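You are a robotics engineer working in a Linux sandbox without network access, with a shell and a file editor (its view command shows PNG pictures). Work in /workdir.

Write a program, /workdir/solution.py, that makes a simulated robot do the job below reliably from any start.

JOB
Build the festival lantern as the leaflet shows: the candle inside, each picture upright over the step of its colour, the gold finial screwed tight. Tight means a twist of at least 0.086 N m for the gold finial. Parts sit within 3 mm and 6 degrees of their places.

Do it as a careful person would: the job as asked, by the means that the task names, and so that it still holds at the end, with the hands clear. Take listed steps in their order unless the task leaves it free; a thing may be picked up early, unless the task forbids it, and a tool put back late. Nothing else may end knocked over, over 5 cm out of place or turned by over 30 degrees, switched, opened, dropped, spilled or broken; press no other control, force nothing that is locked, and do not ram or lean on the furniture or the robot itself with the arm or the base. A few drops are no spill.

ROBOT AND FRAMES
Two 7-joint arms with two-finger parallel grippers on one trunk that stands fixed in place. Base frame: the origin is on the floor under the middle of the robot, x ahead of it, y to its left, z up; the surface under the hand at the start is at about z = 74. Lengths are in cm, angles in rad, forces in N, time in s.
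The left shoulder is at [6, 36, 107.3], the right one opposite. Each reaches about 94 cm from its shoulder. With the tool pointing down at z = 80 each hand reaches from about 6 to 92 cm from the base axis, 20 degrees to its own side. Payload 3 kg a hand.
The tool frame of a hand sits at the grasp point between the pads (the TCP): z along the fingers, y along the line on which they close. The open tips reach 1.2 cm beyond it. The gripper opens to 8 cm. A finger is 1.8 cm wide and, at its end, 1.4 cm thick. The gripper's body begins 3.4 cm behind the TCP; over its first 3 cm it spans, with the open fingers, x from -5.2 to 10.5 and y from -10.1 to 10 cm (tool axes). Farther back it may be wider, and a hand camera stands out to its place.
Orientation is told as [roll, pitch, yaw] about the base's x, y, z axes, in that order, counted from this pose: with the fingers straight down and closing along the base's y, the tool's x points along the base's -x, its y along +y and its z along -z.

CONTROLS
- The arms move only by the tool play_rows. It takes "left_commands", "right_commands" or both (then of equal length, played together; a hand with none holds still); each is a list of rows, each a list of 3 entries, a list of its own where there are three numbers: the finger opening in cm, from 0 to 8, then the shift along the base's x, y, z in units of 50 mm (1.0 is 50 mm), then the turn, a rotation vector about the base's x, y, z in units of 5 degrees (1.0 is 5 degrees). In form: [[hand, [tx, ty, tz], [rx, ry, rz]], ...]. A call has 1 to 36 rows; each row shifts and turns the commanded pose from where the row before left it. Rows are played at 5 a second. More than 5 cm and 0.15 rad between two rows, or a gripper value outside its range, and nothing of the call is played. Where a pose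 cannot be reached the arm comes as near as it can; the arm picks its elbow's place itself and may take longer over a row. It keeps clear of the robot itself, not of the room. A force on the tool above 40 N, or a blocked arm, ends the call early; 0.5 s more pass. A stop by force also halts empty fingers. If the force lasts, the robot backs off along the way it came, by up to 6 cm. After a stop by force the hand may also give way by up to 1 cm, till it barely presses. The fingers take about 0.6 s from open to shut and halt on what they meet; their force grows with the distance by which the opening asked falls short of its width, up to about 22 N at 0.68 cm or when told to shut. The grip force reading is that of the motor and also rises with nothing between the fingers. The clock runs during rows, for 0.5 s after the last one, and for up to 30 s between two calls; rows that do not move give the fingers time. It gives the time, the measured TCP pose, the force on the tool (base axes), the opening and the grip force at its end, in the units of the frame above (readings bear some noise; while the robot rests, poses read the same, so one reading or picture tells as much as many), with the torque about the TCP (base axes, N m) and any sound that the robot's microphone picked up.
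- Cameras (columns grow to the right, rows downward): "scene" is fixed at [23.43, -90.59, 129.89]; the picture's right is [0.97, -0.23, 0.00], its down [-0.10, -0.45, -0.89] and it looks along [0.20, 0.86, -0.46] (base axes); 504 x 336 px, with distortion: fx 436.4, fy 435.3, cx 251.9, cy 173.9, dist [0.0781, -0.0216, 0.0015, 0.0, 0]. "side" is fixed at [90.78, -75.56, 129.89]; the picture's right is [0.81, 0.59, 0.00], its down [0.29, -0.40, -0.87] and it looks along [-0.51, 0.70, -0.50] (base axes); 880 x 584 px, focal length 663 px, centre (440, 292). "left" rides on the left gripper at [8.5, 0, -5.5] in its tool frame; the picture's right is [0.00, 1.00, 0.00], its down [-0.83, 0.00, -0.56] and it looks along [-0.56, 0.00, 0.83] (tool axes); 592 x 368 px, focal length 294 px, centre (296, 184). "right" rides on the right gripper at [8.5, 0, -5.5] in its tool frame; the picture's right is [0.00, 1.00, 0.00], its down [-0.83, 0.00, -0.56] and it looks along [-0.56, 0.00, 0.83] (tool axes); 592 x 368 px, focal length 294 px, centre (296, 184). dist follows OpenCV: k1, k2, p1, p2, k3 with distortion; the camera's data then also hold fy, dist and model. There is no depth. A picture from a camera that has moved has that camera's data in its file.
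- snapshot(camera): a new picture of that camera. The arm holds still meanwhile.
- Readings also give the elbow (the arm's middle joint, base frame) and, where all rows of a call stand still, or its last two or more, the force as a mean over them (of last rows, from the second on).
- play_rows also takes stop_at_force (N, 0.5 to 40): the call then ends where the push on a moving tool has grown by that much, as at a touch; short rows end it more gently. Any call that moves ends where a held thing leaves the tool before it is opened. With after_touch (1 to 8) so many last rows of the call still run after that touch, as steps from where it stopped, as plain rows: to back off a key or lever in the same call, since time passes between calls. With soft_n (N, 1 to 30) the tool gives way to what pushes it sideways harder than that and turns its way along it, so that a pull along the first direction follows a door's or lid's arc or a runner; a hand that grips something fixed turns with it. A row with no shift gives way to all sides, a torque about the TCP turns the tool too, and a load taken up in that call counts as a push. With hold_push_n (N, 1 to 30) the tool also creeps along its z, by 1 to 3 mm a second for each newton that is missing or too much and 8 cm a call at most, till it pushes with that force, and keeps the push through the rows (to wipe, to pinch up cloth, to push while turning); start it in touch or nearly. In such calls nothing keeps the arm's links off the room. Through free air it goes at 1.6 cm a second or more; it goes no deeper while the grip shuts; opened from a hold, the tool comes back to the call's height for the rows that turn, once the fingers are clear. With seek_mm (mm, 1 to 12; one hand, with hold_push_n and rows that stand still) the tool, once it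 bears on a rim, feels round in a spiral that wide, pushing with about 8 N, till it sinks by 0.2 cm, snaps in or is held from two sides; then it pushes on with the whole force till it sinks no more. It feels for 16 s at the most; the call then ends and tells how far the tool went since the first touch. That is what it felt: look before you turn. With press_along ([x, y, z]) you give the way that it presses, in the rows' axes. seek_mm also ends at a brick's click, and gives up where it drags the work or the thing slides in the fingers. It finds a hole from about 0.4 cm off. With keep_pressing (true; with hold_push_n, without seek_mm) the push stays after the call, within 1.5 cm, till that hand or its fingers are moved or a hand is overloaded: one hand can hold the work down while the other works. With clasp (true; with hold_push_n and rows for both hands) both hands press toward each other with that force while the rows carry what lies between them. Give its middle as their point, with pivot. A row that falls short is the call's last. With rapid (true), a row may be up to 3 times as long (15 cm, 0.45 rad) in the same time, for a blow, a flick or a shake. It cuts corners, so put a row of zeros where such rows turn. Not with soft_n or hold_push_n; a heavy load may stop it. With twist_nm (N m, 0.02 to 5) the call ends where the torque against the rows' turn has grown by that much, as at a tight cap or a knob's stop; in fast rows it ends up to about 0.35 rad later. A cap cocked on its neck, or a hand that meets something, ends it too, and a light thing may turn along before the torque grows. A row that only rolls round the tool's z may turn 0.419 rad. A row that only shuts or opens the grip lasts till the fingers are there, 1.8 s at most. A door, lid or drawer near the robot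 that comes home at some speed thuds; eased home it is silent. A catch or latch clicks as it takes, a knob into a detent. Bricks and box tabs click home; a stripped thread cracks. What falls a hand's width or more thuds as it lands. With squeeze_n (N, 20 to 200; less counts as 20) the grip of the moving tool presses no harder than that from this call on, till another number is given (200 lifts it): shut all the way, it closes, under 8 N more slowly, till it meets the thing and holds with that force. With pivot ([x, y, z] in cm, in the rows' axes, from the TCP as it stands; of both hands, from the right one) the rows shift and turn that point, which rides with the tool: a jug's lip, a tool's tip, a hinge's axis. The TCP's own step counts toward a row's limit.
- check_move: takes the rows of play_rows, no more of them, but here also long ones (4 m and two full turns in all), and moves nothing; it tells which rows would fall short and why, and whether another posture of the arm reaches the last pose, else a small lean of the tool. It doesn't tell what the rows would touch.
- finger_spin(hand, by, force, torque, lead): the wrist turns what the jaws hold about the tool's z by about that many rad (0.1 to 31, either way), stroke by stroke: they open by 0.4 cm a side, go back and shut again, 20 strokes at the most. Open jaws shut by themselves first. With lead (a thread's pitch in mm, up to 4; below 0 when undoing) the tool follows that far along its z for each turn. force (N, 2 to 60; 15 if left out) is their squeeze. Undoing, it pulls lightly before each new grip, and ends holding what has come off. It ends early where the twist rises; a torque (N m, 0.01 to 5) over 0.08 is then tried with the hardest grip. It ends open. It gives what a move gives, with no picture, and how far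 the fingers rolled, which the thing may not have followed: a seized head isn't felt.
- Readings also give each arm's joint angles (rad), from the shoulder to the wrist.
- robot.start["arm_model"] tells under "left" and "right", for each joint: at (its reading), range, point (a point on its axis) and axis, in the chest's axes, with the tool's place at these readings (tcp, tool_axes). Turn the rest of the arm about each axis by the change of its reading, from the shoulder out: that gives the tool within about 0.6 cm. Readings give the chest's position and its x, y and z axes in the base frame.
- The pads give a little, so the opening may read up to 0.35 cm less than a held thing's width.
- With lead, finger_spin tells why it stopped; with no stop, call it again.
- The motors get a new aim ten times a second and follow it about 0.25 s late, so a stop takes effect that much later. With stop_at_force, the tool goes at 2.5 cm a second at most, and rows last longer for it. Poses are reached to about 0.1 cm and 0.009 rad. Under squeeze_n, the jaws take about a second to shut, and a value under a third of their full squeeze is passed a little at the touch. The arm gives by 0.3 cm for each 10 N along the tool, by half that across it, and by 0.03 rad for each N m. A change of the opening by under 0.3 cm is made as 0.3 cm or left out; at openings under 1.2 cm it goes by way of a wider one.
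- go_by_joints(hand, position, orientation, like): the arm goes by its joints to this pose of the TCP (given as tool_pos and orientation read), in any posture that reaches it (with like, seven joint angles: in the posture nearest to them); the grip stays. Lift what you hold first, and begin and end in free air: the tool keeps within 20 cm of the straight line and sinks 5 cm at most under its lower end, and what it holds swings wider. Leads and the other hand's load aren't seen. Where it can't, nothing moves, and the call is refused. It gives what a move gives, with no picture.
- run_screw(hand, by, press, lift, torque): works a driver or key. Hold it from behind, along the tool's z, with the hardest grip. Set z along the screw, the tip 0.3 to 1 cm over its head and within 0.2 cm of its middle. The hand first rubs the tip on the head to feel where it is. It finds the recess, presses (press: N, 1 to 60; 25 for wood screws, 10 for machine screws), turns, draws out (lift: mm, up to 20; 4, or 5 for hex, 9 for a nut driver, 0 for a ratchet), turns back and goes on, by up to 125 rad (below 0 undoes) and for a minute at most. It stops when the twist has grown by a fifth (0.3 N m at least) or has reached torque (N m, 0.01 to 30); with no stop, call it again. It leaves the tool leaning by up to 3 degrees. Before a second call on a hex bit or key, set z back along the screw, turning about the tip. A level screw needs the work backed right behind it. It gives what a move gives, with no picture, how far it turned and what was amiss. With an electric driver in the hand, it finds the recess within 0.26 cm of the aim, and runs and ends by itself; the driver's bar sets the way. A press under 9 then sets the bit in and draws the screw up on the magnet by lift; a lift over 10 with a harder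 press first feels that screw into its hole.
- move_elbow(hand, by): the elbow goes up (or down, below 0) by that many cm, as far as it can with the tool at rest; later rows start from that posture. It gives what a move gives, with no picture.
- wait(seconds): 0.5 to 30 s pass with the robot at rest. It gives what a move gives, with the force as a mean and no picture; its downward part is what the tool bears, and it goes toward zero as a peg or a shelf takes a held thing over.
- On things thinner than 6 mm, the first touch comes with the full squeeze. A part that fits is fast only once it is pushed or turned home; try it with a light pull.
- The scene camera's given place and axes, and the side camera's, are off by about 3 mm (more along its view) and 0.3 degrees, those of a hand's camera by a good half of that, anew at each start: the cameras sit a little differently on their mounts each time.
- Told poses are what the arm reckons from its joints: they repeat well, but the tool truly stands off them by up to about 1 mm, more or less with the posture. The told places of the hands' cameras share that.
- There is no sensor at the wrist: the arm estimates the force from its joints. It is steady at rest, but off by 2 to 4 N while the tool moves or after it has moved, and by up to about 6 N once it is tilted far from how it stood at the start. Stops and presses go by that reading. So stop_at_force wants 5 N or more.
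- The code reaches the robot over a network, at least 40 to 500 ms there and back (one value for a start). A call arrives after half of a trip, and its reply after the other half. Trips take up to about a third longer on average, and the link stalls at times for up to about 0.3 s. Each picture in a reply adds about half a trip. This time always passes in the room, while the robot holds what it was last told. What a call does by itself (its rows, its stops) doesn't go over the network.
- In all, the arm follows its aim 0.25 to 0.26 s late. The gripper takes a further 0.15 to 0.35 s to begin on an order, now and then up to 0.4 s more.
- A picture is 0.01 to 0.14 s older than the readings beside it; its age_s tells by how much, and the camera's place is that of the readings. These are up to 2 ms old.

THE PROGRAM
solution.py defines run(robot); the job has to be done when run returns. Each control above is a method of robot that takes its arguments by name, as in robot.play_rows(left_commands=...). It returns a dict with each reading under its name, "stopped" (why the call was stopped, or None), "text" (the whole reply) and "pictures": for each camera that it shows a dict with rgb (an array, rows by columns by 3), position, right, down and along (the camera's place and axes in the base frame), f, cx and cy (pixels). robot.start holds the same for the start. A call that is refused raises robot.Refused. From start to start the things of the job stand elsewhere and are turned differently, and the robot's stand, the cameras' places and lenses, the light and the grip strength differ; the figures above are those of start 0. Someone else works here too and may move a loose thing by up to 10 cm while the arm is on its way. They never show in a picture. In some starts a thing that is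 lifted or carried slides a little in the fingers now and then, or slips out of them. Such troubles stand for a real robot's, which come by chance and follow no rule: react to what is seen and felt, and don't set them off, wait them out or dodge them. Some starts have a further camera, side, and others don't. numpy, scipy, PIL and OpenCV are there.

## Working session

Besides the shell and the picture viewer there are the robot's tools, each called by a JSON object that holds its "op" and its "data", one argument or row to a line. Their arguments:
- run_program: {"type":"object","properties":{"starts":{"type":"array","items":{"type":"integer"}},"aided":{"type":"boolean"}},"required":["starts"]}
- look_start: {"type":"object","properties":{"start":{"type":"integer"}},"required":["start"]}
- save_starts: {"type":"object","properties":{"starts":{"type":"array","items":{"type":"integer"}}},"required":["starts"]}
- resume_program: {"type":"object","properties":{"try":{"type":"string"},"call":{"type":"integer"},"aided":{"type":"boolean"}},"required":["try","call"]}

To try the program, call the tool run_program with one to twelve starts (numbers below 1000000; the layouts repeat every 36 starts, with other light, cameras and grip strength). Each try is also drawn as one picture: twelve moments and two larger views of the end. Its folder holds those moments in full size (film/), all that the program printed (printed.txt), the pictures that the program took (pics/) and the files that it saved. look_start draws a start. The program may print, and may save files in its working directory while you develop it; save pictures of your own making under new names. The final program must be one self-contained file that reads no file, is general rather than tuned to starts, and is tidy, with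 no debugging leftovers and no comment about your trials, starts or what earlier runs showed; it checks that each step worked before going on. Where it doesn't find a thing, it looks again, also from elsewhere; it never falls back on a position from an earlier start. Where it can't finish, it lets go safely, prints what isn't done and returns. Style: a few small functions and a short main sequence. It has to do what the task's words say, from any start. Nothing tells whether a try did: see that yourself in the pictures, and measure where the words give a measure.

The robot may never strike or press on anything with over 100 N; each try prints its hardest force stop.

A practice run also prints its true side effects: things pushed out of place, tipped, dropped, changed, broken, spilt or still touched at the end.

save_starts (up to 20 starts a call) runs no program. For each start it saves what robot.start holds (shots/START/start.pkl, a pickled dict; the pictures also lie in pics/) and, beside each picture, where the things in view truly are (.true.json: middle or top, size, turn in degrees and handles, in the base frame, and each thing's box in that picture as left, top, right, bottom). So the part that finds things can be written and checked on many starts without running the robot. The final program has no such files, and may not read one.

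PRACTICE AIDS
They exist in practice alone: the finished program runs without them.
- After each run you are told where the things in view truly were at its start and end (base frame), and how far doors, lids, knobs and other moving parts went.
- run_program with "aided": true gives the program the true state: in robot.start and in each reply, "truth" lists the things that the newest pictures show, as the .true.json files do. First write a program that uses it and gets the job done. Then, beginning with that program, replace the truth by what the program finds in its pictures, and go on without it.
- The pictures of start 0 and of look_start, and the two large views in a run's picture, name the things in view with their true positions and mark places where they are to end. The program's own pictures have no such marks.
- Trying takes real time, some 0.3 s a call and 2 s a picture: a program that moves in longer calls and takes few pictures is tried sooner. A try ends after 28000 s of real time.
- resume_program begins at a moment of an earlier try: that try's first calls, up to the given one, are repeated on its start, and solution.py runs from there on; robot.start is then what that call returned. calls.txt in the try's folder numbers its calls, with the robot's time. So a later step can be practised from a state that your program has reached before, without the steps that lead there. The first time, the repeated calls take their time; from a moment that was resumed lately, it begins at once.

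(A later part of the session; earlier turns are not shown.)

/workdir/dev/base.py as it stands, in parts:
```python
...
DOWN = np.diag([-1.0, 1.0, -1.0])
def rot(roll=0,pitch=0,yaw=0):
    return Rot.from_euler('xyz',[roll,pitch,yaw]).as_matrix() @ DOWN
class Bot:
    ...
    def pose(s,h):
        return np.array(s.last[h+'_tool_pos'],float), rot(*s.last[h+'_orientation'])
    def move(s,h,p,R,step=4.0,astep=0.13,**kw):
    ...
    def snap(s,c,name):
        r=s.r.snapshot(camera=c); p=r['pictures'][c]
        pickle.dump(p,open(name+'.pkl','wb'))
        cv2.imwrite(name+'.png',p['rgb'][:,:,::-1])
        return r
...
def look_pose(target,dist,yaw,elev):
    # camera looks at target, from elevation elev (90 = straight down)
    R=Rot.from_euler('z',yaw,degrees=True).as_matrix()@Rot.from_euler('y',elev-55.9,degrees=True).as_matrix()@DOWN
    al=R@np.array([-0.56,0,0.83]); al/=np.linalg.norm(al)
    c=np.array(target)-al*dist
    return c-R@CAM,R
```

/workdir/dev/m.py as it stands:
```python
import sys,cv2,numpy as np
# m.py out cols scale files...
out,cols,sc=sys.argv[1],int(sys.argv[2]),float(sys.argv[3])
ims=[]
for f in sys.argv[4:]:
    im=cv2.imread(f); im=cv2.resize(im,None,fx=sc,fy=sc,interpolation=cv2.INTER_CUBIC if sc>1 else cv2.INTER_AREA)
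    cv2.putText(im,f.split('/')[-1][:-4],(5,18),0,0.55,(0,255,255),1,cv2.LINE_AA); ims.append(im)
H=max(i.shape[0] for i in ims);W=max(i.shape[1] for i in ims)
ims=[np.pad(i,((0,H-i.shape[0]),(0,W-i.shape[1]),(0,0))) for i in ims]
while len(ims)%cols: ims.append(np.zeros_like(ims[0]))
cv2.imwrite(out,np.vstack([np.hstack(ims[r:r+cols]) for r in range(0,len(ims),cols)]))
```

```bash
cd /workdir; cat $(ls -d runs/* | tail -1)/printed.txt
```

```text
right move err [-0.01 -0.01  0.  ] [ 0.    -0.001  0.   ] [] 2.4
arrive                       [-0.01 -0.01  0.  ] [ 0.    -0.001  0.   ] [-0.5, 0.9, 0.0] 2.4
dict_keys(['stopped', 'text', 't', 'left_tool_pos', 'left_orientation', 'left_wrist_force', 'left_wrist_torque', 'left_finger_gap', 'left_grip_force', 'left_joint angles', 'left_elbow', 'right_tool_pos', 'right_orientation', 'right_wrist_force', 'right_wrist_torque', 'right_finger_gap', 'right_grip_force', 'right_joint angles', 'right_elbow', 'chest position', 'chest axes', 'pictures', 'arm_model'])
(0, 0, 0) (0, 0, 0) n3 z0    [-0.01 -0.01  0.  ] [ 0.    -0.001  0.   ] [-0.6, 0.9, 0.1] 4.6
(0, 0, 0) (0, 0, 0) n3 z0    [-0.01 -0.01  0.  ] [ 0.    -0.001  0.   ] [-0.5, 1.1, 0.0] 5.9
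wait                         [-0.01 -0.01  0.  ] [ 0.    -0.001  0.   ] [-0.7, 1.0, 0.1] 8.7
(0.02, 0, 0) (0, 0, 0) n1 z0 [-0.01 -0.01  0.  ] [ 0.    -0.001  0.   ] [-0.6, 1.0, -0.1] 9.7
(0.02, 0, 0) (0, 0, 0) n1 z0 [-0.01 -0.01  0.  ] [ 0.    -0.001  0.   ] [-0.5, 1.0, 0.0] 10.6
(0.02, 0, 0) (0, 0, 0) n1 z0 [ 0.09 -0.04 -0.02] [ 0.    -0.001  0.   ] [-0.4, 1.3, -0.3] 11.6
(0.02, 0, 0) (0, 0, 0) n1 z0 [ 0.05 -0.01 -0.01] [ 0.    -0.001  0.   ] [-0.9, 1.2, 0.0] 12.6
(0.02, 0, 0) (0, 0, 0) n1 z0 [ 0.05 -0.01 -0.01] [ 0.    -0.001  0.   ] [-0.8, 1.4, 0.1] 13.7
(-0.02, 0, 0) (0, 0, 0) n1 z0 [ 0.05 -0.01 -0.01] [ 0.    -0.001  0.   ] [-0.8, 1.3, 0.1] 14.6
(-0.02, 0, 0) (0, 0, 0) n1 z0 [ 0.05 -0.01 -0.01] [ 0.    -0.001  0.   ] [-0.7, 1.3, 0.1] 15.6
(-0.02, 0, 0) (0, 0, 0) n1 z0 [ 0.05 -0.01 -0.01] [ 0.    -0.001  0.   ] [-0.9, 1.2, 0.0] 16.6
(-0.02, 0, 0) (0, 0, 0) n1 z0 [ 0.05 -0.01 -0.01] [ 0.    -0.001  0.   ] [-0.8, 1.2, 0.0] 17.5
(-0.02, 0, 0) (0, 0, 0) n1 z0 [ 0.05 -0.01 -0.01] [ 0.    -0.001  0.   ] [-0.7, 1.2, 0.0] 18.6
(0, 0.05, 0) (0, 0, 0) n1 z0 [ 0.05 -0.01 -0.01] [ 0.    -0.001  0.   ] [-0.8, 1.2, 0.0] 19.5
(0, 0.05, 0) (0, 0, 0) n1 z0 [-0.04  0.09  0.  ] [ 0.    -0.001  0.   ] [-0.3, 0.9, 0.2] 20.5
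(0, 0.05, 0) (0, 0, 0) n1 z0 [-0.03  0.09  0.  ] [ 0.    -0.001  0.   ] [-0.3, 0.8, 0.2] 21.4
(0, 0.05, 0) (0, 0, 0) n1 z0 [-0.01  0.2   0.  ] [ 0.    -0.001  0.   ] [-0.2, 0.6, 0.1] 22.4
(0, -0.05, 0) (0, 0, 0) n1 z0 [0.   0.19 0.  ] [ 0.    -0.001  0.   ] [-0.2, 0.8, 0.1] 23.3
(0, -0.05, 0) (0, 0, 0) n1 z0 [-0.03  0.1  -0.01] [ 0.    -0.001  0.   ] [0.0, 0.4, 0.0] 24.3
(0, -0.05, 0) (0, 0, 0) n1 z0 [-0.03  0.1  -0.01] [ 0.    -0.001  0.   ] [0.1, 0.6, 0.0] 25.3
(0, -0.05, 0) (0, 0, 0) n1 z0 [ 0.05 -0.04 -0.03] [ 0.    -0.001  0.   ] [0.4, 0.4, 0.1] 26.3
(0, 0, 0) (0.003, 0, 0) n1 z0 [ 0.04 -0.03 -0.03] [ 0.    -0.001  0.   ] [0.4, 0.6, 0.2] 27.3
(0, 0, 0) (0.003, 0, 0) n1 z0 [ 0.06 -0.04 -0.02] [ 0.009 -0.002  0.   ] [0.6, 0.3, 0.2] 28.2
(0, 0, 0) (0.003, 0, 0) n1 z0 [ 0.04 -0.04 -0.03] [ 0.009 -0.002  0.   ] [0.6, 0.2, 0.2] 29.2
(0, 0, 0) (-0.003, 0, 0) n1 z0 [ 0.04 -0.04 -0.03] [ 0.009 -0.002  0.   ] [0.7, 0.1, 0.3] 30.2
(0, 0, 0) (-0.003, 0, 0) n1 z0 [ 0.02 -0.04 -0.03] [0. 0. 0.] [0.3, 0.0, -0.3] 31.1
(0, 0, 0) (-0.003, 0, 0) n1 z0 [ 0.04 -0.03 -0.03] [0. 0. 0.] [0.3, 0.3, -0.4] 32.1
(0, 0, -0.5) (0, 0, 0) n2 z0 [ 0.04 -0.01 -0.46] [0. 0. 0.] [0.4, -0.4, -0.5] 33.3
(0, 0, -0.5) (0, 0, 0) n2 z0 [-0.01 -0.02 -0.96] [0. 0. 0.] [-0.4, -0.4, -0.7] 34.4
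(0, 0, -0.5) (0, 0, 0) n2 z0 [ 0.    0.01 -1.51] [0. 0. 0.] [-0.6, -0.1, -0.3] 35.6
(0, 0, -0.5) (0, 0, 0) n2 z0 [ 0.01  0.01 -1.95] [0. 0. 0.] [-0.2, -0.1, 0.0] 36.7
(0, 0, 2) (0, 0, 0) n2 z0    [ 0.   -0.03 -0.02] [0. 0. 0.] [0.2, 0.0, -1.6] 37.9
(0, 0, -2) (0, 0, 0) n10 z0  [ 0.03  0.03 -1.95] [0. 0. 0.] [0.5, 0.8, -0.5] 40.6
(0, 0, 2) (0, 0, 0) n2 z5    [0.01 0.01 0.02] [0. 0. 0.] [1.0, 0.7, -0.9] 42.9
(0, 0, -2) (0, 0, 0) n4 z0   [ 0.03 -0.01 -1.95] [0. 0. 0.] [0.2, 0.7, -0.4] 44.4
(0, 0, 2) (0, 0, 0) n2 z5    [ 0.02 -0.02  0.03] [0. 0. 0.] [0.2, 0.2, -0.1] 46.6
right move err [ 0.02 -0.02  0.03] [0. 0. 0.] [] 47.6
again                        [ 0.02 -0.02  0.03] [0. 0. 0.] [0.1, 0.2, -0.1] 47.6
right move err [-0.09  0.01 -0.08] [0. 0. 0.] [] 48.5
again                        [-0.09  0.01 -0.08] [0. 0. 0.] [0.3, 0.2, -0.1] 48.5
right move err [ 0.01 -0.04  0.01] [0. 0. 0.] [] 49.5
again                        [ 0.01 -0.04  0.01] [0. 0. 0.] [0.0, 0.1, 0.1] 49.5
right move err [0.03 0.07 0.01] [0. 0. 0.] [] 50.4
again                        [0.03 0.07 0.01] [0. 0. 0.] [-0.4, 0.0, 0.3] 50.4
right move err [ 0.01 -0.04  0.01] [0. 0. 0.] [] 51.4
again                        [ 0.01 -0.04  0.01] [0. 0. 0.] [-0.7, -0.2, 0.1] 51.4
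right move err [ 0.   -0.04  0.01] [0. 0. 0.] [] 52.4
again                        [ 0.   -0.04  0.01] [0. 0. 0.] [-0.6, -0.2, 0.0] 52.4
right move err [ 0.03  0.1  -0.01] [0. 0. 0.] [] 53.4
cam [ 8.5  -0.09 -5.62] [-5.609e-01  4.000e-04  8.279e-01] [-5.e-04  1.e+00 -9.e-04]
right move err [0.01 0.02 0.04] [-0.     0.003  0.002] [] 55.3
cam [ 8.56 -0.08 -5.52] [-5.631e-01 -8.000e-04  8.264e-01] [-2.3e-03  1.0e+00 -6.0e-04]
right move err [-0.08  0.01 -0.11] [ 0.002 -0.002  0.   ] [] 58.4
cam [ 8.47 -0.02 -5.64] [-0.5596 -0.0012  0.8288] [-1.2e-03  1.0e+00  5.0e-04]
right move err [-0.01  0.11  0.01] [ 0.001  0.002 -0.004] [] 60.9
cam [ 8.57 -0.07 -5.6 ] [-5.631e-01 -3.000e-04  8.263e-01] [-0.0027  1.     -0.0014]
right move err [ 0.04 -0.08  0.08] [-0.001 -0.001  0.003] [] 62.8
cam [ 8.58 -0.01 -5.54] [-0.5631 -0.0014  0.8264] [-1.9e-03  1.0e+00  4.0e-04]
right move err [-0.01  0.01  0.  ] [-0.001 -0.006  0.003] [] 65.9
cam [ 8.54 -0.08 -5.62] [-5.608e-01  8.000e-04  8.280e-01] [-0.002   1.     -0.0023]
right move err [-0.02  0.03 -0.02] [-0.001  0.001 -0.005] [] 69.6
cam [ 8.46 -0.09 -5.63] [-0.56    0.0013  0.8285] [ 2.000e-03  9.999e-01 -4.000e-04]
right move err [ 0.07 -0.05 -0.01] [ 0.     0.003 -0.001] [] 71.6
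cam [ 8.51 -0.09 -5.64] [-5.617e-01  8.000e-04  8.274e-01] [-8.0e-04  1.0e+00 -1.7e-03]
right move err [-0.12  0.06  0.07] [ 0.008 -0.008  0.008] [] 74.7
cam [ 8.43 -0.02 -5.61] [-0.5608 -0.0026  0.8279] [-0.0014  1.      0.0021]
{'stopped': None, 'text': 'right hand would fall short: row 1 (row 1: the arm is stretched; short by 6.5 cm and 0.0 rad; no clear posture reaches the last pose from here)', 'right hand would fall short': 'row 1 (row 1: the arm is stretched; short by 6.5 cm and 0.0 rad; no clear posture reaches the last pose from here)', 'pictures': {}}
{'stopped': None, 'text': 'every row is in reach', 'every row is in reach': '', 'pictures': {}}
```

```bash
cd /workdir; cat dev/base.py > solution.py; cat >> solution.py <<'E'
def run(robot):
    b=Bot(robot); h='right'
    rng=np.random.default_rng(0)
    cp,cR=b.pose(h)
    def path(poses,**kw):
        nonlocal cp,cR
        rows=[]
        for p,R,n in poses:
            d=np.array(p)-cp; w=Rot.from_matrix(R@cR.T).as_rotvec()
            n=int(max(n,np.ceil(np.linalg.norm(d)/4),np.ceil(np.linalg.norm(w)/.13)))
            rows+=[[8,list(d/n/5),list(np.degrees(w)/n/5)]]*n
            cp,cR=np.array(p,float),R
        b.last=robot.play_rows(right_commands=rows,**kw)
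        p,R=b.pose(h); return np.r_[p-cp,Rot.from_matrix(R@cR.T).as_rotvec()*10]
    np.set_printoptions(precision=3,suppress=True,linewidth=150)
    E={}
    for k in range(10):
        P=np.array([52,-10,94.])+rng.uniform(-8,8,3)*[1,1,.3]; R=rot(0,0,rng.uniform(-.8,.8))
        def log(t,e): E.setdefault(t,[]).append(e)
        log('far',path([(P,R,1)]))
        P=P+rng.normal(0,.1,3); R=Rot.from_rotvec(rng.normal(0,.005,3)).as_matrix()@R
        log('small',path([(P,R,1)]))
        P=P+rng.normal(0,.1,3)+[0,0,-1]; R=Rot.from_rotvec(rng.normal(0,.005,3)).as_matrix()@R
        log('down1',path([(P,R,1)]))
        P=P+[0,0,-1]
        log('down5',path([(P,R,5)]))
        P=P+rng.normal(0,.1,3); R=Rot.from_rotvec(rng.normal(0,.005,3)).as_matrix()@R
        log('snap',path([(P+[0,0,.4],Rot.from_rotvec([0,0,.03]).as_matrix()@R,1),(P,R,1)]))
        log('still',path([(P,R,3)]))
        P=P+[0,0,-1]
        log('downF',path([(P,R,4)],stop_at_force=6))
    for t,e in E.items():
        print(t); print(np.array(e)); print('  mean',np.mean(e,0),'sd',np.std(e,0))
    b.move('left',[50,25,105],DOWN)
    b.move('right',[50,-12,103],DOWN)
    for i,(yaw) in enumerate([0,90,-90]):
        b.move('right',[50,-15,103],rot(0,0,np.radians(yaw)))
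        if i==0:
            p,R=look_pose([50,-15,110],36,-90,10); b.move('left',p,R)
        b.snap('left',f'hand{i}'); b.snap('side',f'side{i}')
        print(b.pose('right'))
E
```

```text
(no output)
```

{"op": "run_program", "data": {
  "starts": [0]
}}

```text
start 0: the program ran to its end; ended at 118 s after 82 calls; force stops 0; side effects: none; picture: runs/007_start0/film.png
truly, at the start (base frame, cm): lantern plinth middle [48.5, -6.2, 76.4], turned -90.0 degrees; battery candle middle [27.1, 20.7, 77.8], turned -80.0 degrees; lantern post middle [33.5, 26.3, 81.4], turned -90.0 degrees; lantern post middle [33.5, 20.3, 81.4], turned -90.0 degrees; lantern post middle [33.5, 14.3, 81.4], turned -90.0 degrees; lantern post middle [33.5, 8.3, 81.4], turned -90.0 degrees; yellow picture panel middle [32.5, -22.2, 80.4], turned 0.0 degrees; blue picture panel middle [32.5, -27.8, 80.4], turned 0.0 degrees; orange picture panel middle [32.5, -33.4, 80.4], turned 0.0 degrees; purple picture panel middle [32.5, -39.0, 80.4], turned 0.0 degrees; top frame middle [50.5, 15.9, 79.3], turned 41.0 degrees; large roof middle [54.3, -27.9, 76.7], turned 132.0 degrees; small roof middle [51.2, 33.2, 76.2], turned -78.0 degrees; gold finial middle [24.1, -8.9, 76.2], turned 64.0 degrees; green craft board middle [42.5, -6.2, 75.3], turned -90.0 degrees; lantern leaflet middle [78.1, 18.6, 87.3], turned -82.0 degrees
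truly, at the end (base frame, cm): lantern plinth middle [48.5, -6.2, 76.4], turned -90.0 degrees; battery candle middle [27.1, 20.7, 77.8], turned -80.0 degrees; lantern post middle [33.5, 26.3, 81.4], turned -90.0 degrees; lantern post middle [33.5, 20.3, 81.4], turned -90.0 degrees; lantern post middle [33.5, 14.3, 81.4], turned -90.0 degrees; lantern post middle [33.5, 8.3, 81.4], turned -90.0 degrees; yellow picture panel middle [32.5, -22.2, 80.4], turned 0.0 degrees; blue picture panel middle [32.5, -27.8, 80.4], turned 0.0 degrees; orange picture panel middle [32.5, -33.4, 80.4], turned 0.0 degrees; purple picture panel middle [32.5, -39.0, 80.4], turned 0.0 degrees; top frame middle [50.5, 15.9, 79.3], turned 41.0 degrees; large roof middle [54.3, -27.9, 76.7], turned 132.0 degrees; small roof middle [51.2, 33.2, 76.2], turned -78.0 degrees; gold finial middle [24.1, -8.9, 76.2], turned 64.0 degrees; green craft board middle [42.5, -6.2, 75.3], turned -90.0 degrees
0.004  0.036  0.011] sd [0.031 0.029 0.049 0.024 0.017 0.022]
snap
[[ 0.029 -0.095  0.014  0.018  0.013  0.017]
 [ 0.002 -0.056 -0.044  0.009  0.025 -0.011]
 [-0.014 -0.018 -0.003 -0.014  0.01   0.012]
 [ 0.036 -0.027 -0.03  -0.006 -0.001 -0.015]
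 [ 0.011 -0.015 -0.105  0.014  0.017 -0.034]
 [ 0.017 -0.04  -0.101 -0.003  0.015 -0.007]
 [-0.043 -0.051 -0.124 -0.039  0.007  0.014]
 [ 0.011 -0.016 -0.117  0.017  0.005 -0.009]
 [ 0.017  0.049 -0.074 -0.013  0.017  0.01 ]
 [ 0.027 -0.088 -0.09   0.014  0.013  0.019]]
  mean [ 0.009 -0.036 -0.067 -0.     0.012 -0.   ] sd [0.022 0.039 0.046 0.017 0.007 0.017]
still
[[ 0.039 -0.095  0.034  0.018  0.013  0.017]
 [ 0.032 -0.026 -0.064  0.009  0.025 -0.011]
 [-0.004 -0.038 -0.003 -0.014  0.01   0.012]
 [ 0.046 -0.017  0.01  -0.006 -0.001 -0.025]
 [ 0.011 -0.025 -0.095  0.014  0.017 -0.014]
 [-0.003 -0.    -0.091 -0.004  0.035  0.003]
 [-0.033 -0.041 -0.104 -0.026 -0.008  0.034]
 [ 0.001 -0.016 -0.107  0.019  0.015  0.011]
 [ 0.007  0.019 -0.094 -0.013  0.017  0.01 ]
 [ 0.037 -0.088 -0.09   0.014  0.013  0.019]]
  mean [ 0.013 -0.033 -0.06   0.001  0.013  0.006] sd [0.024 0.034 0.05  0.015 0.011 0.017]
downF
[[ 0.009 -0.065 -0.036  0.018  0.013  0.017]
 [ 0.062 -0.026 -0.074  0.009  0.025 -0.011]
 [-0.004 -0.008 -0.053 -0.014  0.01   0.032]
 [ 0.086 -0.027 -0.05  -0.006 -0.001 -0.025]
 [ 0.001 -0.065 -0.085  0.014  0.017 -0.014]
 [-0.033 -0.01  -0.081 -0.004  0.035  0.003]
 [ 0.007 -0.041 -0.064 -0.026 -0.008  0.034]
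 [ 0.001 -0.046 -0.107  0.019  0.015  0.011]
 [ 0.017 -0.021 -0.094 -0.013  0.017  0.01 ]
 [ 0.037 -0.088 -0.12   0.014  0.013  0.019]]
  mean [ 0.018 -0.04  -0.076  0.001  0.013  0.008] sd [0.033 0.025 0.025 0.015 0.011 0.019]
left move err [ 0.   -0.02  0.  ] [-0.002  0.     0.   ] [] 99.8
right move err [-0.08  0.03  0.05] [-0.    -0.003 -0.003] [] 101.3
right move err [ 0.    0.06 -0.07] [0.002 0.006 0.002] [] 102.3
left move err [0.05 0.01 0.01] [ 0.    -0.002 -0.003] [] 105.9
(array([ 50.02, -14.95, 102.92]), array([[-1.   ,  0.   , -0.006],
       [ 0.   ,  1.   ,  0.   ],
       [ 0.006,  0.   , -1.   ]]))
right move err [0.07 0.04 0.05] [ 0.    -0.003  0.001] [] 110.0
(array([ 50.07, -14.96, 103.05]), array([[ 0.001, -1.   ,  0.003],
       [-1.   , -0.001,  0.   ],
       [ 0.   , -0.003, -1.   ]]))
right move err [0.05 0.09 0.08] [-0.005 -0.002  0.005] [] 116.9
(array([ 50.05, -14.91, 103.08]), array([[-0.005,  1.   ,  0.002],
       [ 1.   ,  0.005, -0.005],
       [-0.005,  0.002, -1.   ]]))
```

```bash
cd /workdir; d=$(ls -d runs/* | tail -1); cat $d/printed.txt; cd $d;  python3 ../../dev/m.py ../../dev/a.png 2 1.1 hand0.png side0.png hand1.png side1.png hand2.png side2.png
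```

```text
far
[[ 0.009 -0.007 -0.037  0.007  0.05  -0.014]
 [ 0.03  -0.015 -0.074  0.028 -0.015  0.011]
 [-0.036 -0.044 -0.03   0.035  0.028  0.059]
 [ 0.008 -0.044  0.017 -0.017  0.062 -0.008]
 [-0.039  0.033 -0.091  0.006  0.028  0.012]
 [-0.008 -0.016 -0.058 -0.     0.02  -0.034]
 [-0.016 -0.09  -0.047 -0.064 -0.004  0.015]
 [-0.009 -0.006 -0.105  0.006 -0.022 -0.012]
 [ 0.008 -0.001 -0.076  0.013  0.075 -0.03 ]
 [ 0.06  -0.08  -0.137  0.05   0.006  0.027]]
  mean [ 0.001 -0.027 -0.064  0.006  0.023  0.003] sd [0.028 0.036 0.041 0.03  0.031 0.027]
small
[[ 0.072 -0.003 -0.027 -0.012  0.071  0.049]
 [ 0.064 -0.043  0.002  0.017  0.035  0.002]
 [ 0.034 -0.056  0.034  0.021  0.043  0.006]
 [ 0.043 -0.002  0.017  0.008 -0.037 -0.012]
 [ 0.004  0.067 -0.076 -0.046  0.02   0.041]
 [ 0.003 -0.06  -0.1   -0.019  0.058  0.018]
 [-0.037 -0.065 -0.041 -0.008  0.058 -0.016]
 [ 0.009 -0.027 -0.157  0.031  0.003  0.03 ]
 [ 0.068  0.033 -0.078  0.016 -0.006  0.024]
 [ 0.01  -0.073 -0.097 -0.029  0.016 -0.028]]
  mean [ 0.027 -0.023 -0.052 -0.002  0.026  0.011] sd [0.033 0.044 0.057 0.023 0.032 0.024]
down1
[[-0.035 -0.007 -0.005 -0.029  0.034 -0.005]
 [ 0.03  -0.037 -0.05  -0.001  0.068  0.008]
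 [-0.017 -0.045 -0.029 -0.039  0.026  0.029]
 [-0.011 -0.056 -0.038  0.026  0.028  0.019]
 [-0.071 -0.013 -0.056  0.002  0.007  0.005]
 [-0.026 -0.014 -0.058  0.053  0.035  0.036]
 [-0.034  0.027 -0.113 -0.017  0.048 -0.011]
 [-0.032 -0.052 -0.105  0.036  0.036 -0.037]
 [-0.004 -0.006 -0.063  0.019  0.022 -0.01 ]
 [ 0.008  0.019 -0.131 -0.003  0.042  0.053]]
  mean [-0.019 -0.018 -0.065  0.005  0.035  0.009] sd [0.026 0.027 0.038 0.027 0.015 0.025]
down5
[[-0.015  0.013  0.035 -0.029  0.034 -0.005]
 [ 0.04  -0.037 -0.05  -0.001  0.068  0.008]
 [-0.027 -0.025 -0.089 -0.039  0.026  0.029]
 [ 0.009 -0.026  0.002  0.026  0.028  0.019]
 [-0.081  0.037 -0.066  0.002  0.007  0.005]
 [-0.026 -0.034 -0.108  0.033  0.035  0.036]
 [ 0.006  0.017 -0.123 -0.002  0.062 -0.011]
 [-0.022 -0.062 -0.115  0.035  0.036 -0.017]
 [ 0.006 -0.016 -0.093  0.019  0.022 -0.01 ]
 [ 0.008 -0.041 -0.081 -0.003  0.042  0.053]]
  mean [-0.01  -0.017 -0.069  0.004  0.036  0.011] sd [0.031 0.029 0.049 0.024 0.017 0.022]
snap
[[ 0.029 -0.095  0.014  0.018  0.013  0.017]
 [ 0.002 -0.056 -0.044  0.009  0.025 -0.011]
 [-0.014 -0.018 -0.003 -0.014  0.01   0.012]
 [ 0.036 -0.027 -0.03  -0.006 -0.001 -0.015]
 [ 0.011 -0.015 -0.105  0.014  0.017 -0.034]
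 [ 0.017 -0.04  -0.101 -0.003  0.015 -0.007]
 [-0.043 -0.051 -0.124 -0.039  0.007  0.014]
 [ 0.011 -0.016 -0.117  0.017  0.005 -0.009]
 [ 0.017  0.049 -0.074 -0.013  0.017  0.01 ]
 [ 0.027 -0.088 -0.09   0.014  0.013  0.019]]
  mean [ 0.009 -0.036 -0.067 -0.     0.012 -0.   ] sd [0.022 0.039 0.046 0.017 0.007 0.017]
still
[[ 0.039 -0.095  0.034  0.018  0.013  0.017]
 [ 0.032 -0.026 -0.064  0.009  0.025 -0.011]
 [-0.004 -0.038 -0.003 -0.014  0.01   0.012]
 [ 0.046 -0.017  0.01  -0.006 -0.001 -0.025]
 [ 0.011 -0.025 -0.095  0.014  0.017 -0.014]
 [-0.003 -0.    -0.091 -0.004  0.035  0.003]
 [-0.033 -0.041 -0.104 -0.026 -0.008  0.034]
 [ 0.001 -0.016 -0.107  0.019  0.015  0.011]
 [ 0.007  0.019 -0.094 -0.013  0.017  0.01 ]
 [ 0.037 -0.088 -0.09   0.014  0.013  0.019]]
  mean [ 0.013 -0.033 -0.06   0.001  0.013  0.006] sd [0.024 0.034 0.05  0.015 0.011 0.017]
downF
[[ 0.009 -0.065 -0.036  0.018  0.013  0.017]
 [ 0.062 -0.026 -0.074  0.009  0.025 -0.011]
 [-0.004 -0.008 -0.053 -0.014  0.01   0.032]
 [ 0.086 -0.027 -0.05  -0.006 -0.001 -0.025]
 [ 0.001 -0.065 -0.085  0.014  0.017 -0.014]
 [-0.033 -0.01  -0.081 -0.004  0.035  0.003]
 [ 0.007 -0.041 -0.064 -0.026 -0.008  0.034]
 [ 0.001 -0.046 -0.107  0.019  0.015  0.011]
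 [ 0.017 -0.021 -0.094 -0.013  0.017  0.01 ]
 [ 0.037 -0.088 -0.12   0.014  0.013  0.019]]
  mean [ 0.018 -0.04  -0.076  0.001  0.013  0.008] sd [0.033 0.025 0.025 0.015 0.011 0.019]
left move err [ 0.   -0.02  0.  ] [-0.002  0.     0.   ] [] 99.8
right move err [-0.08  0.03  0.05] [-0.    -0.003 -0.003] [] 101.3
right move err [ 0.    0.06 -0.07] [0.002 0.006 0.002] [] 102.3
left move err [0.05 0.01 0.01] [ 0.    -0.002 -0.003] [] 105.9
(array([ 50.02, -14.95, 102.92]), array([[-1.   ,  0.   , -0.006],
       [ 0.   ,  1.   ,  0.   ],
       [ 0.006,  0.   , -1.   ]]))
right move err [0.07 0.04 0.05] [ 0.    -0.003  0.001] [] 110.0
(array([ 50.07, -14.96, 103.05]), array([[ 0.001, -1.   ,  0.003],
       [-1.   , -0.001,  0.   ],
       [ 0.   , -0.003, -1.   ]]))
right move err [0.05 0.09 0.08] [-0.005 -0.002  0.005] [] 116.9
(array([ 50.05, -14.91, 103.08]), array([[-0.005,  1.   ,  0.002],
       [ 1.   ,  0.005, -0.005],
       [-0.005,  0.002, -1.   ]]))
```

View /workdir/dev/a.png

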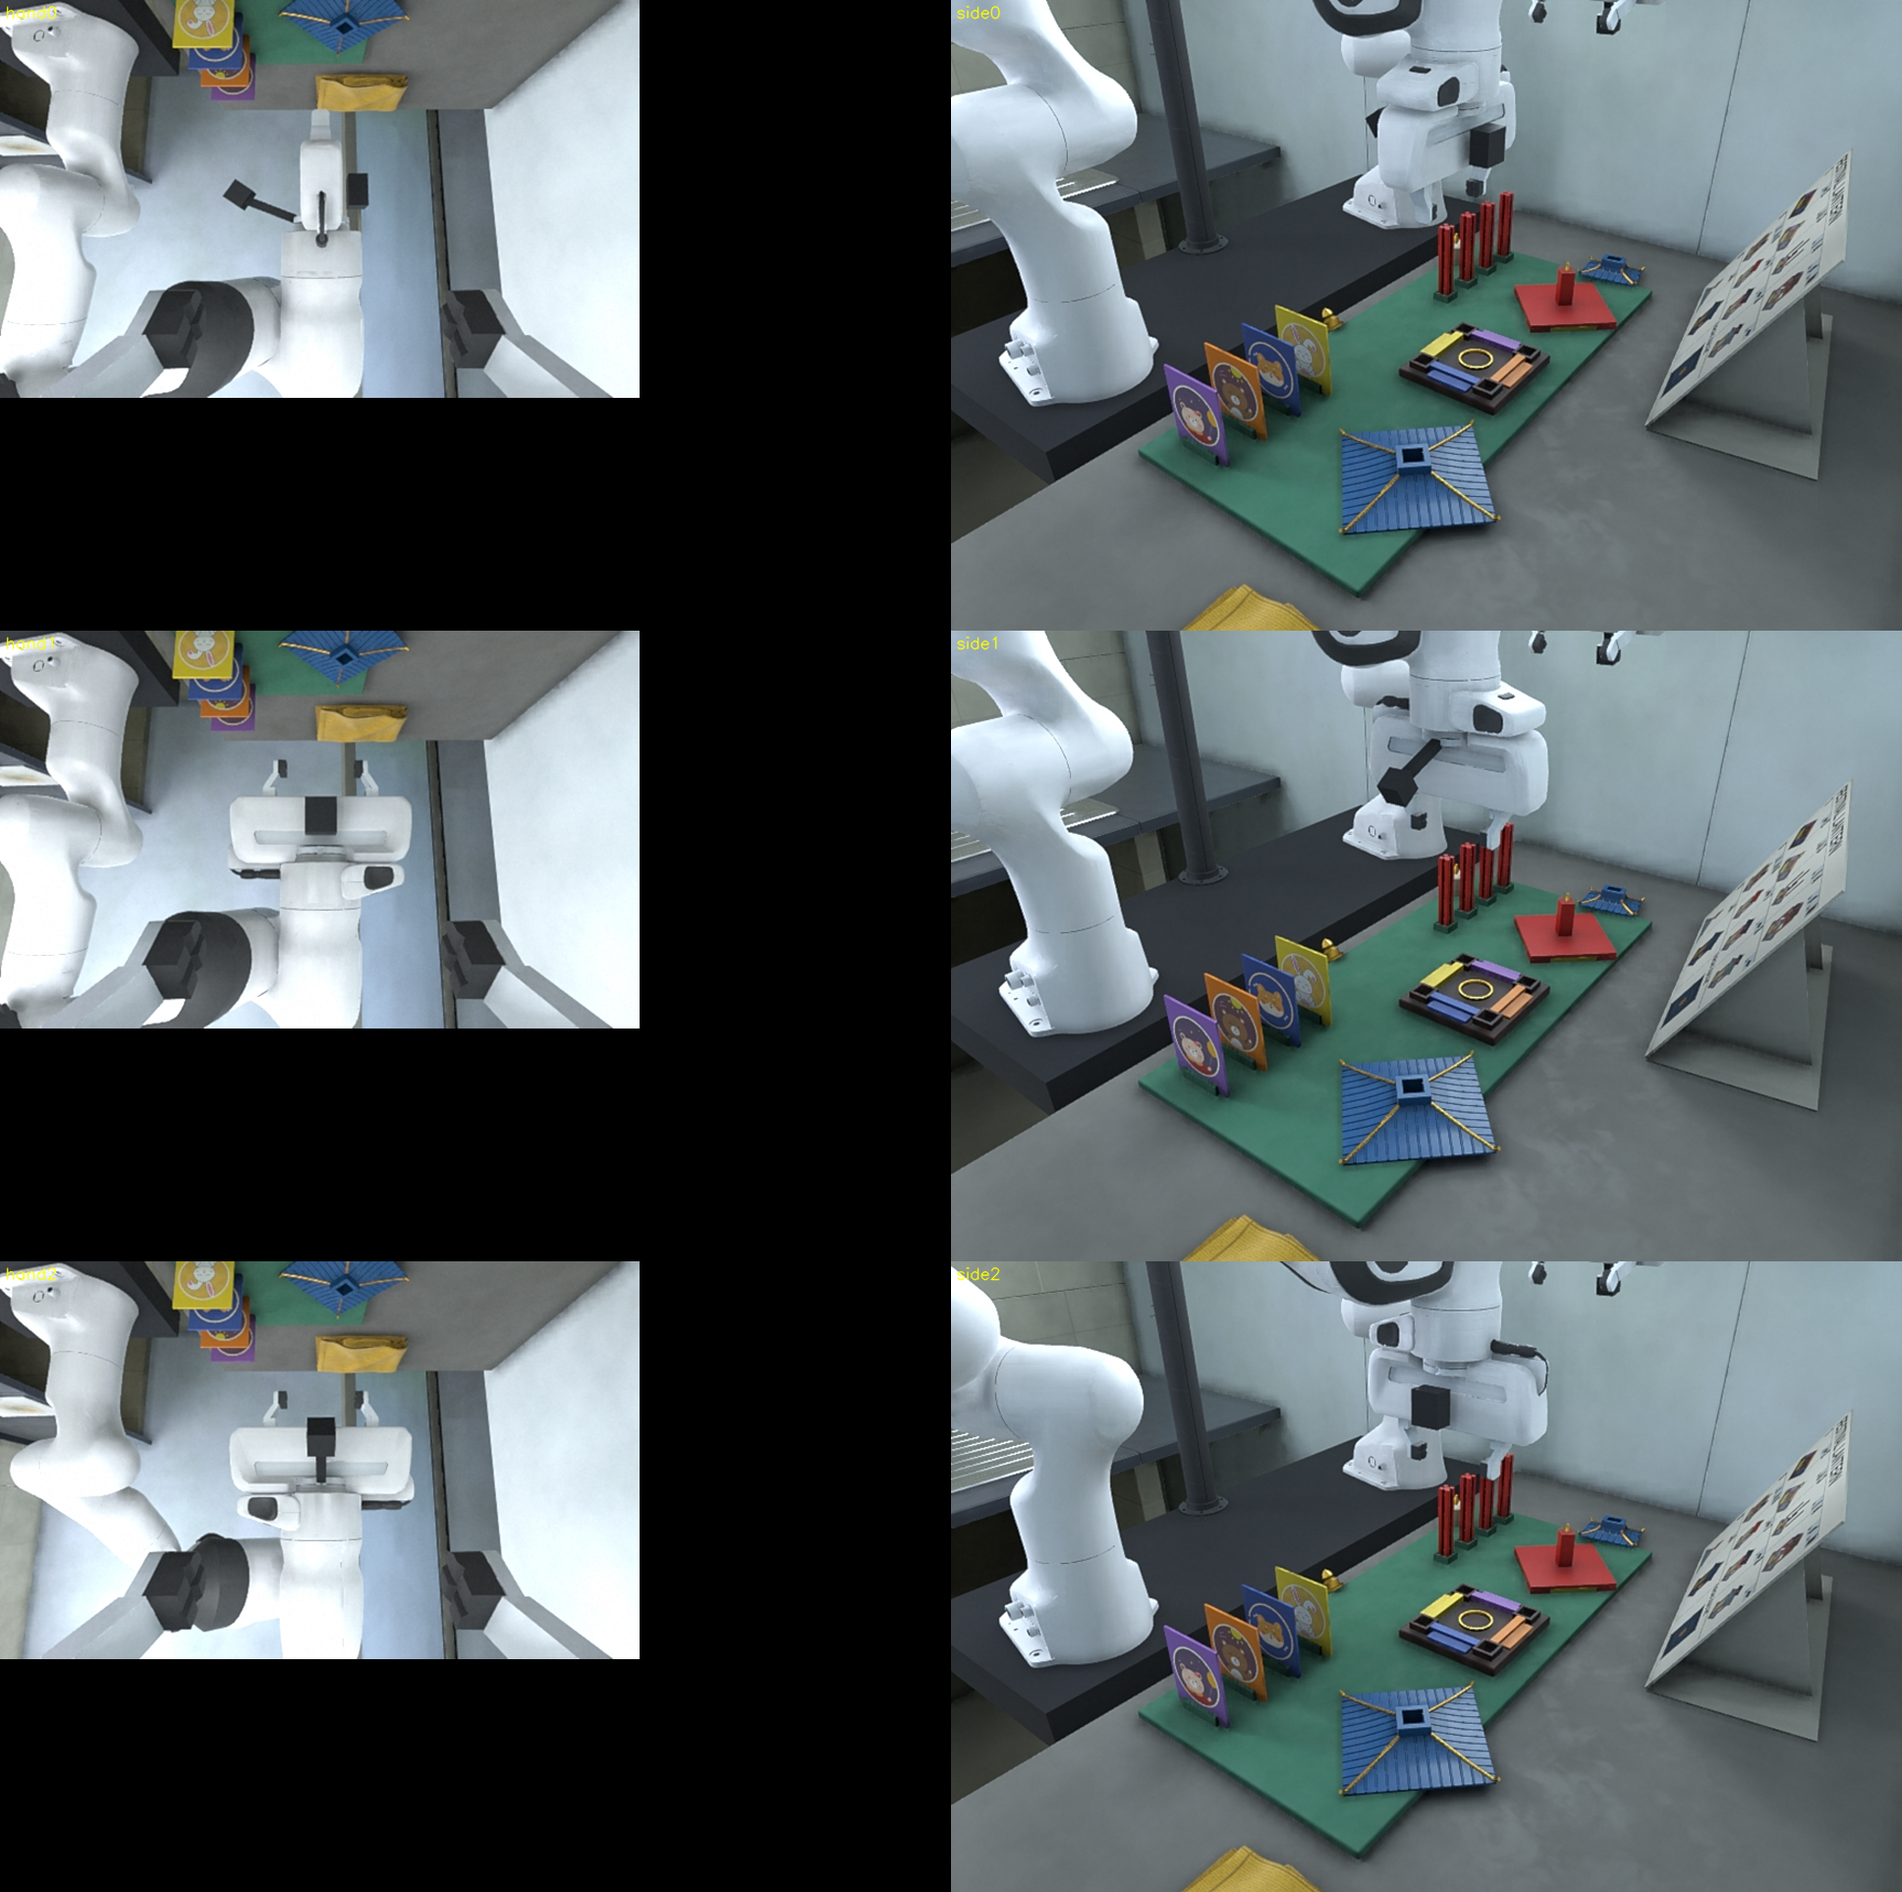

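```bash
cd /workdir; cat > dev/z.py <<'E'
import sys,cv2,numpy as np
# z.py out  file:x0,y0,w,h:scale[:gain] ...
out=sys.argv[1]; ims=[]
for a in sys.argv[2:]:
    p=a.split(':'); im=cv2.imread(p[0]); x,y,w,h=map(int,p[1].split(',')); k=int(p[2]); g=float(p[3]) if len(p)>3 else 1
    c=cv2.resize(im[y:y+h,x:x+w],None,fx=k,fy=k,interpolation=cv2.INTER_CUBIC); c=np.clip(c*g,0,255).astype(np.uint8)
    for u in range((x+9)//10*10,x+w,10): cv2.line(c,(int((u-x+.5)*k),0),(int((u-x+.5)*k),6),(255,255,255)); cv2.putText(c,str(u),(int((u-x)*k)-8,18),0,.35,(255,255,255))
    for v in range((y+9)//10*10,y+h,10): cv2.line(c,(0,int((v-y+.5)*k)),(6,int((v-y+.5)*k)),(255,255,255)); cv2.putText(c,str(v),(8,int((v-y+.5)*k)+4),0,.35,(255,255,255))
    ims.append(c)
H=max(i.shape[0] for i in ims);W=max(i.shape[1] for i in ims)
ims=[np.pad(i,((0,H-i.shape[0]),(0,W-i.shape[1]),(0,0))) for i in ims]
cols=2 if len(ims)>1 else 1
while len(ims)%cols: ims.append(np.zeros_like(ims[0]))
cv2.imwrite(out,np.vstack([np.hstack(ims[r:r+cols]) for r in range(0,len(ims),cols)]))
E
d=runs/004_start0; python3 dev/z.py dev/a.png $d/pl1.png:225,120,110,110:7:2 $d/pl1.png:482,120,110,110:7:2 $d/po1.png:240,130,110,110:7 $d/fi0.png:225,115,110,110:7:1.3
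```

```text
(no output)
```

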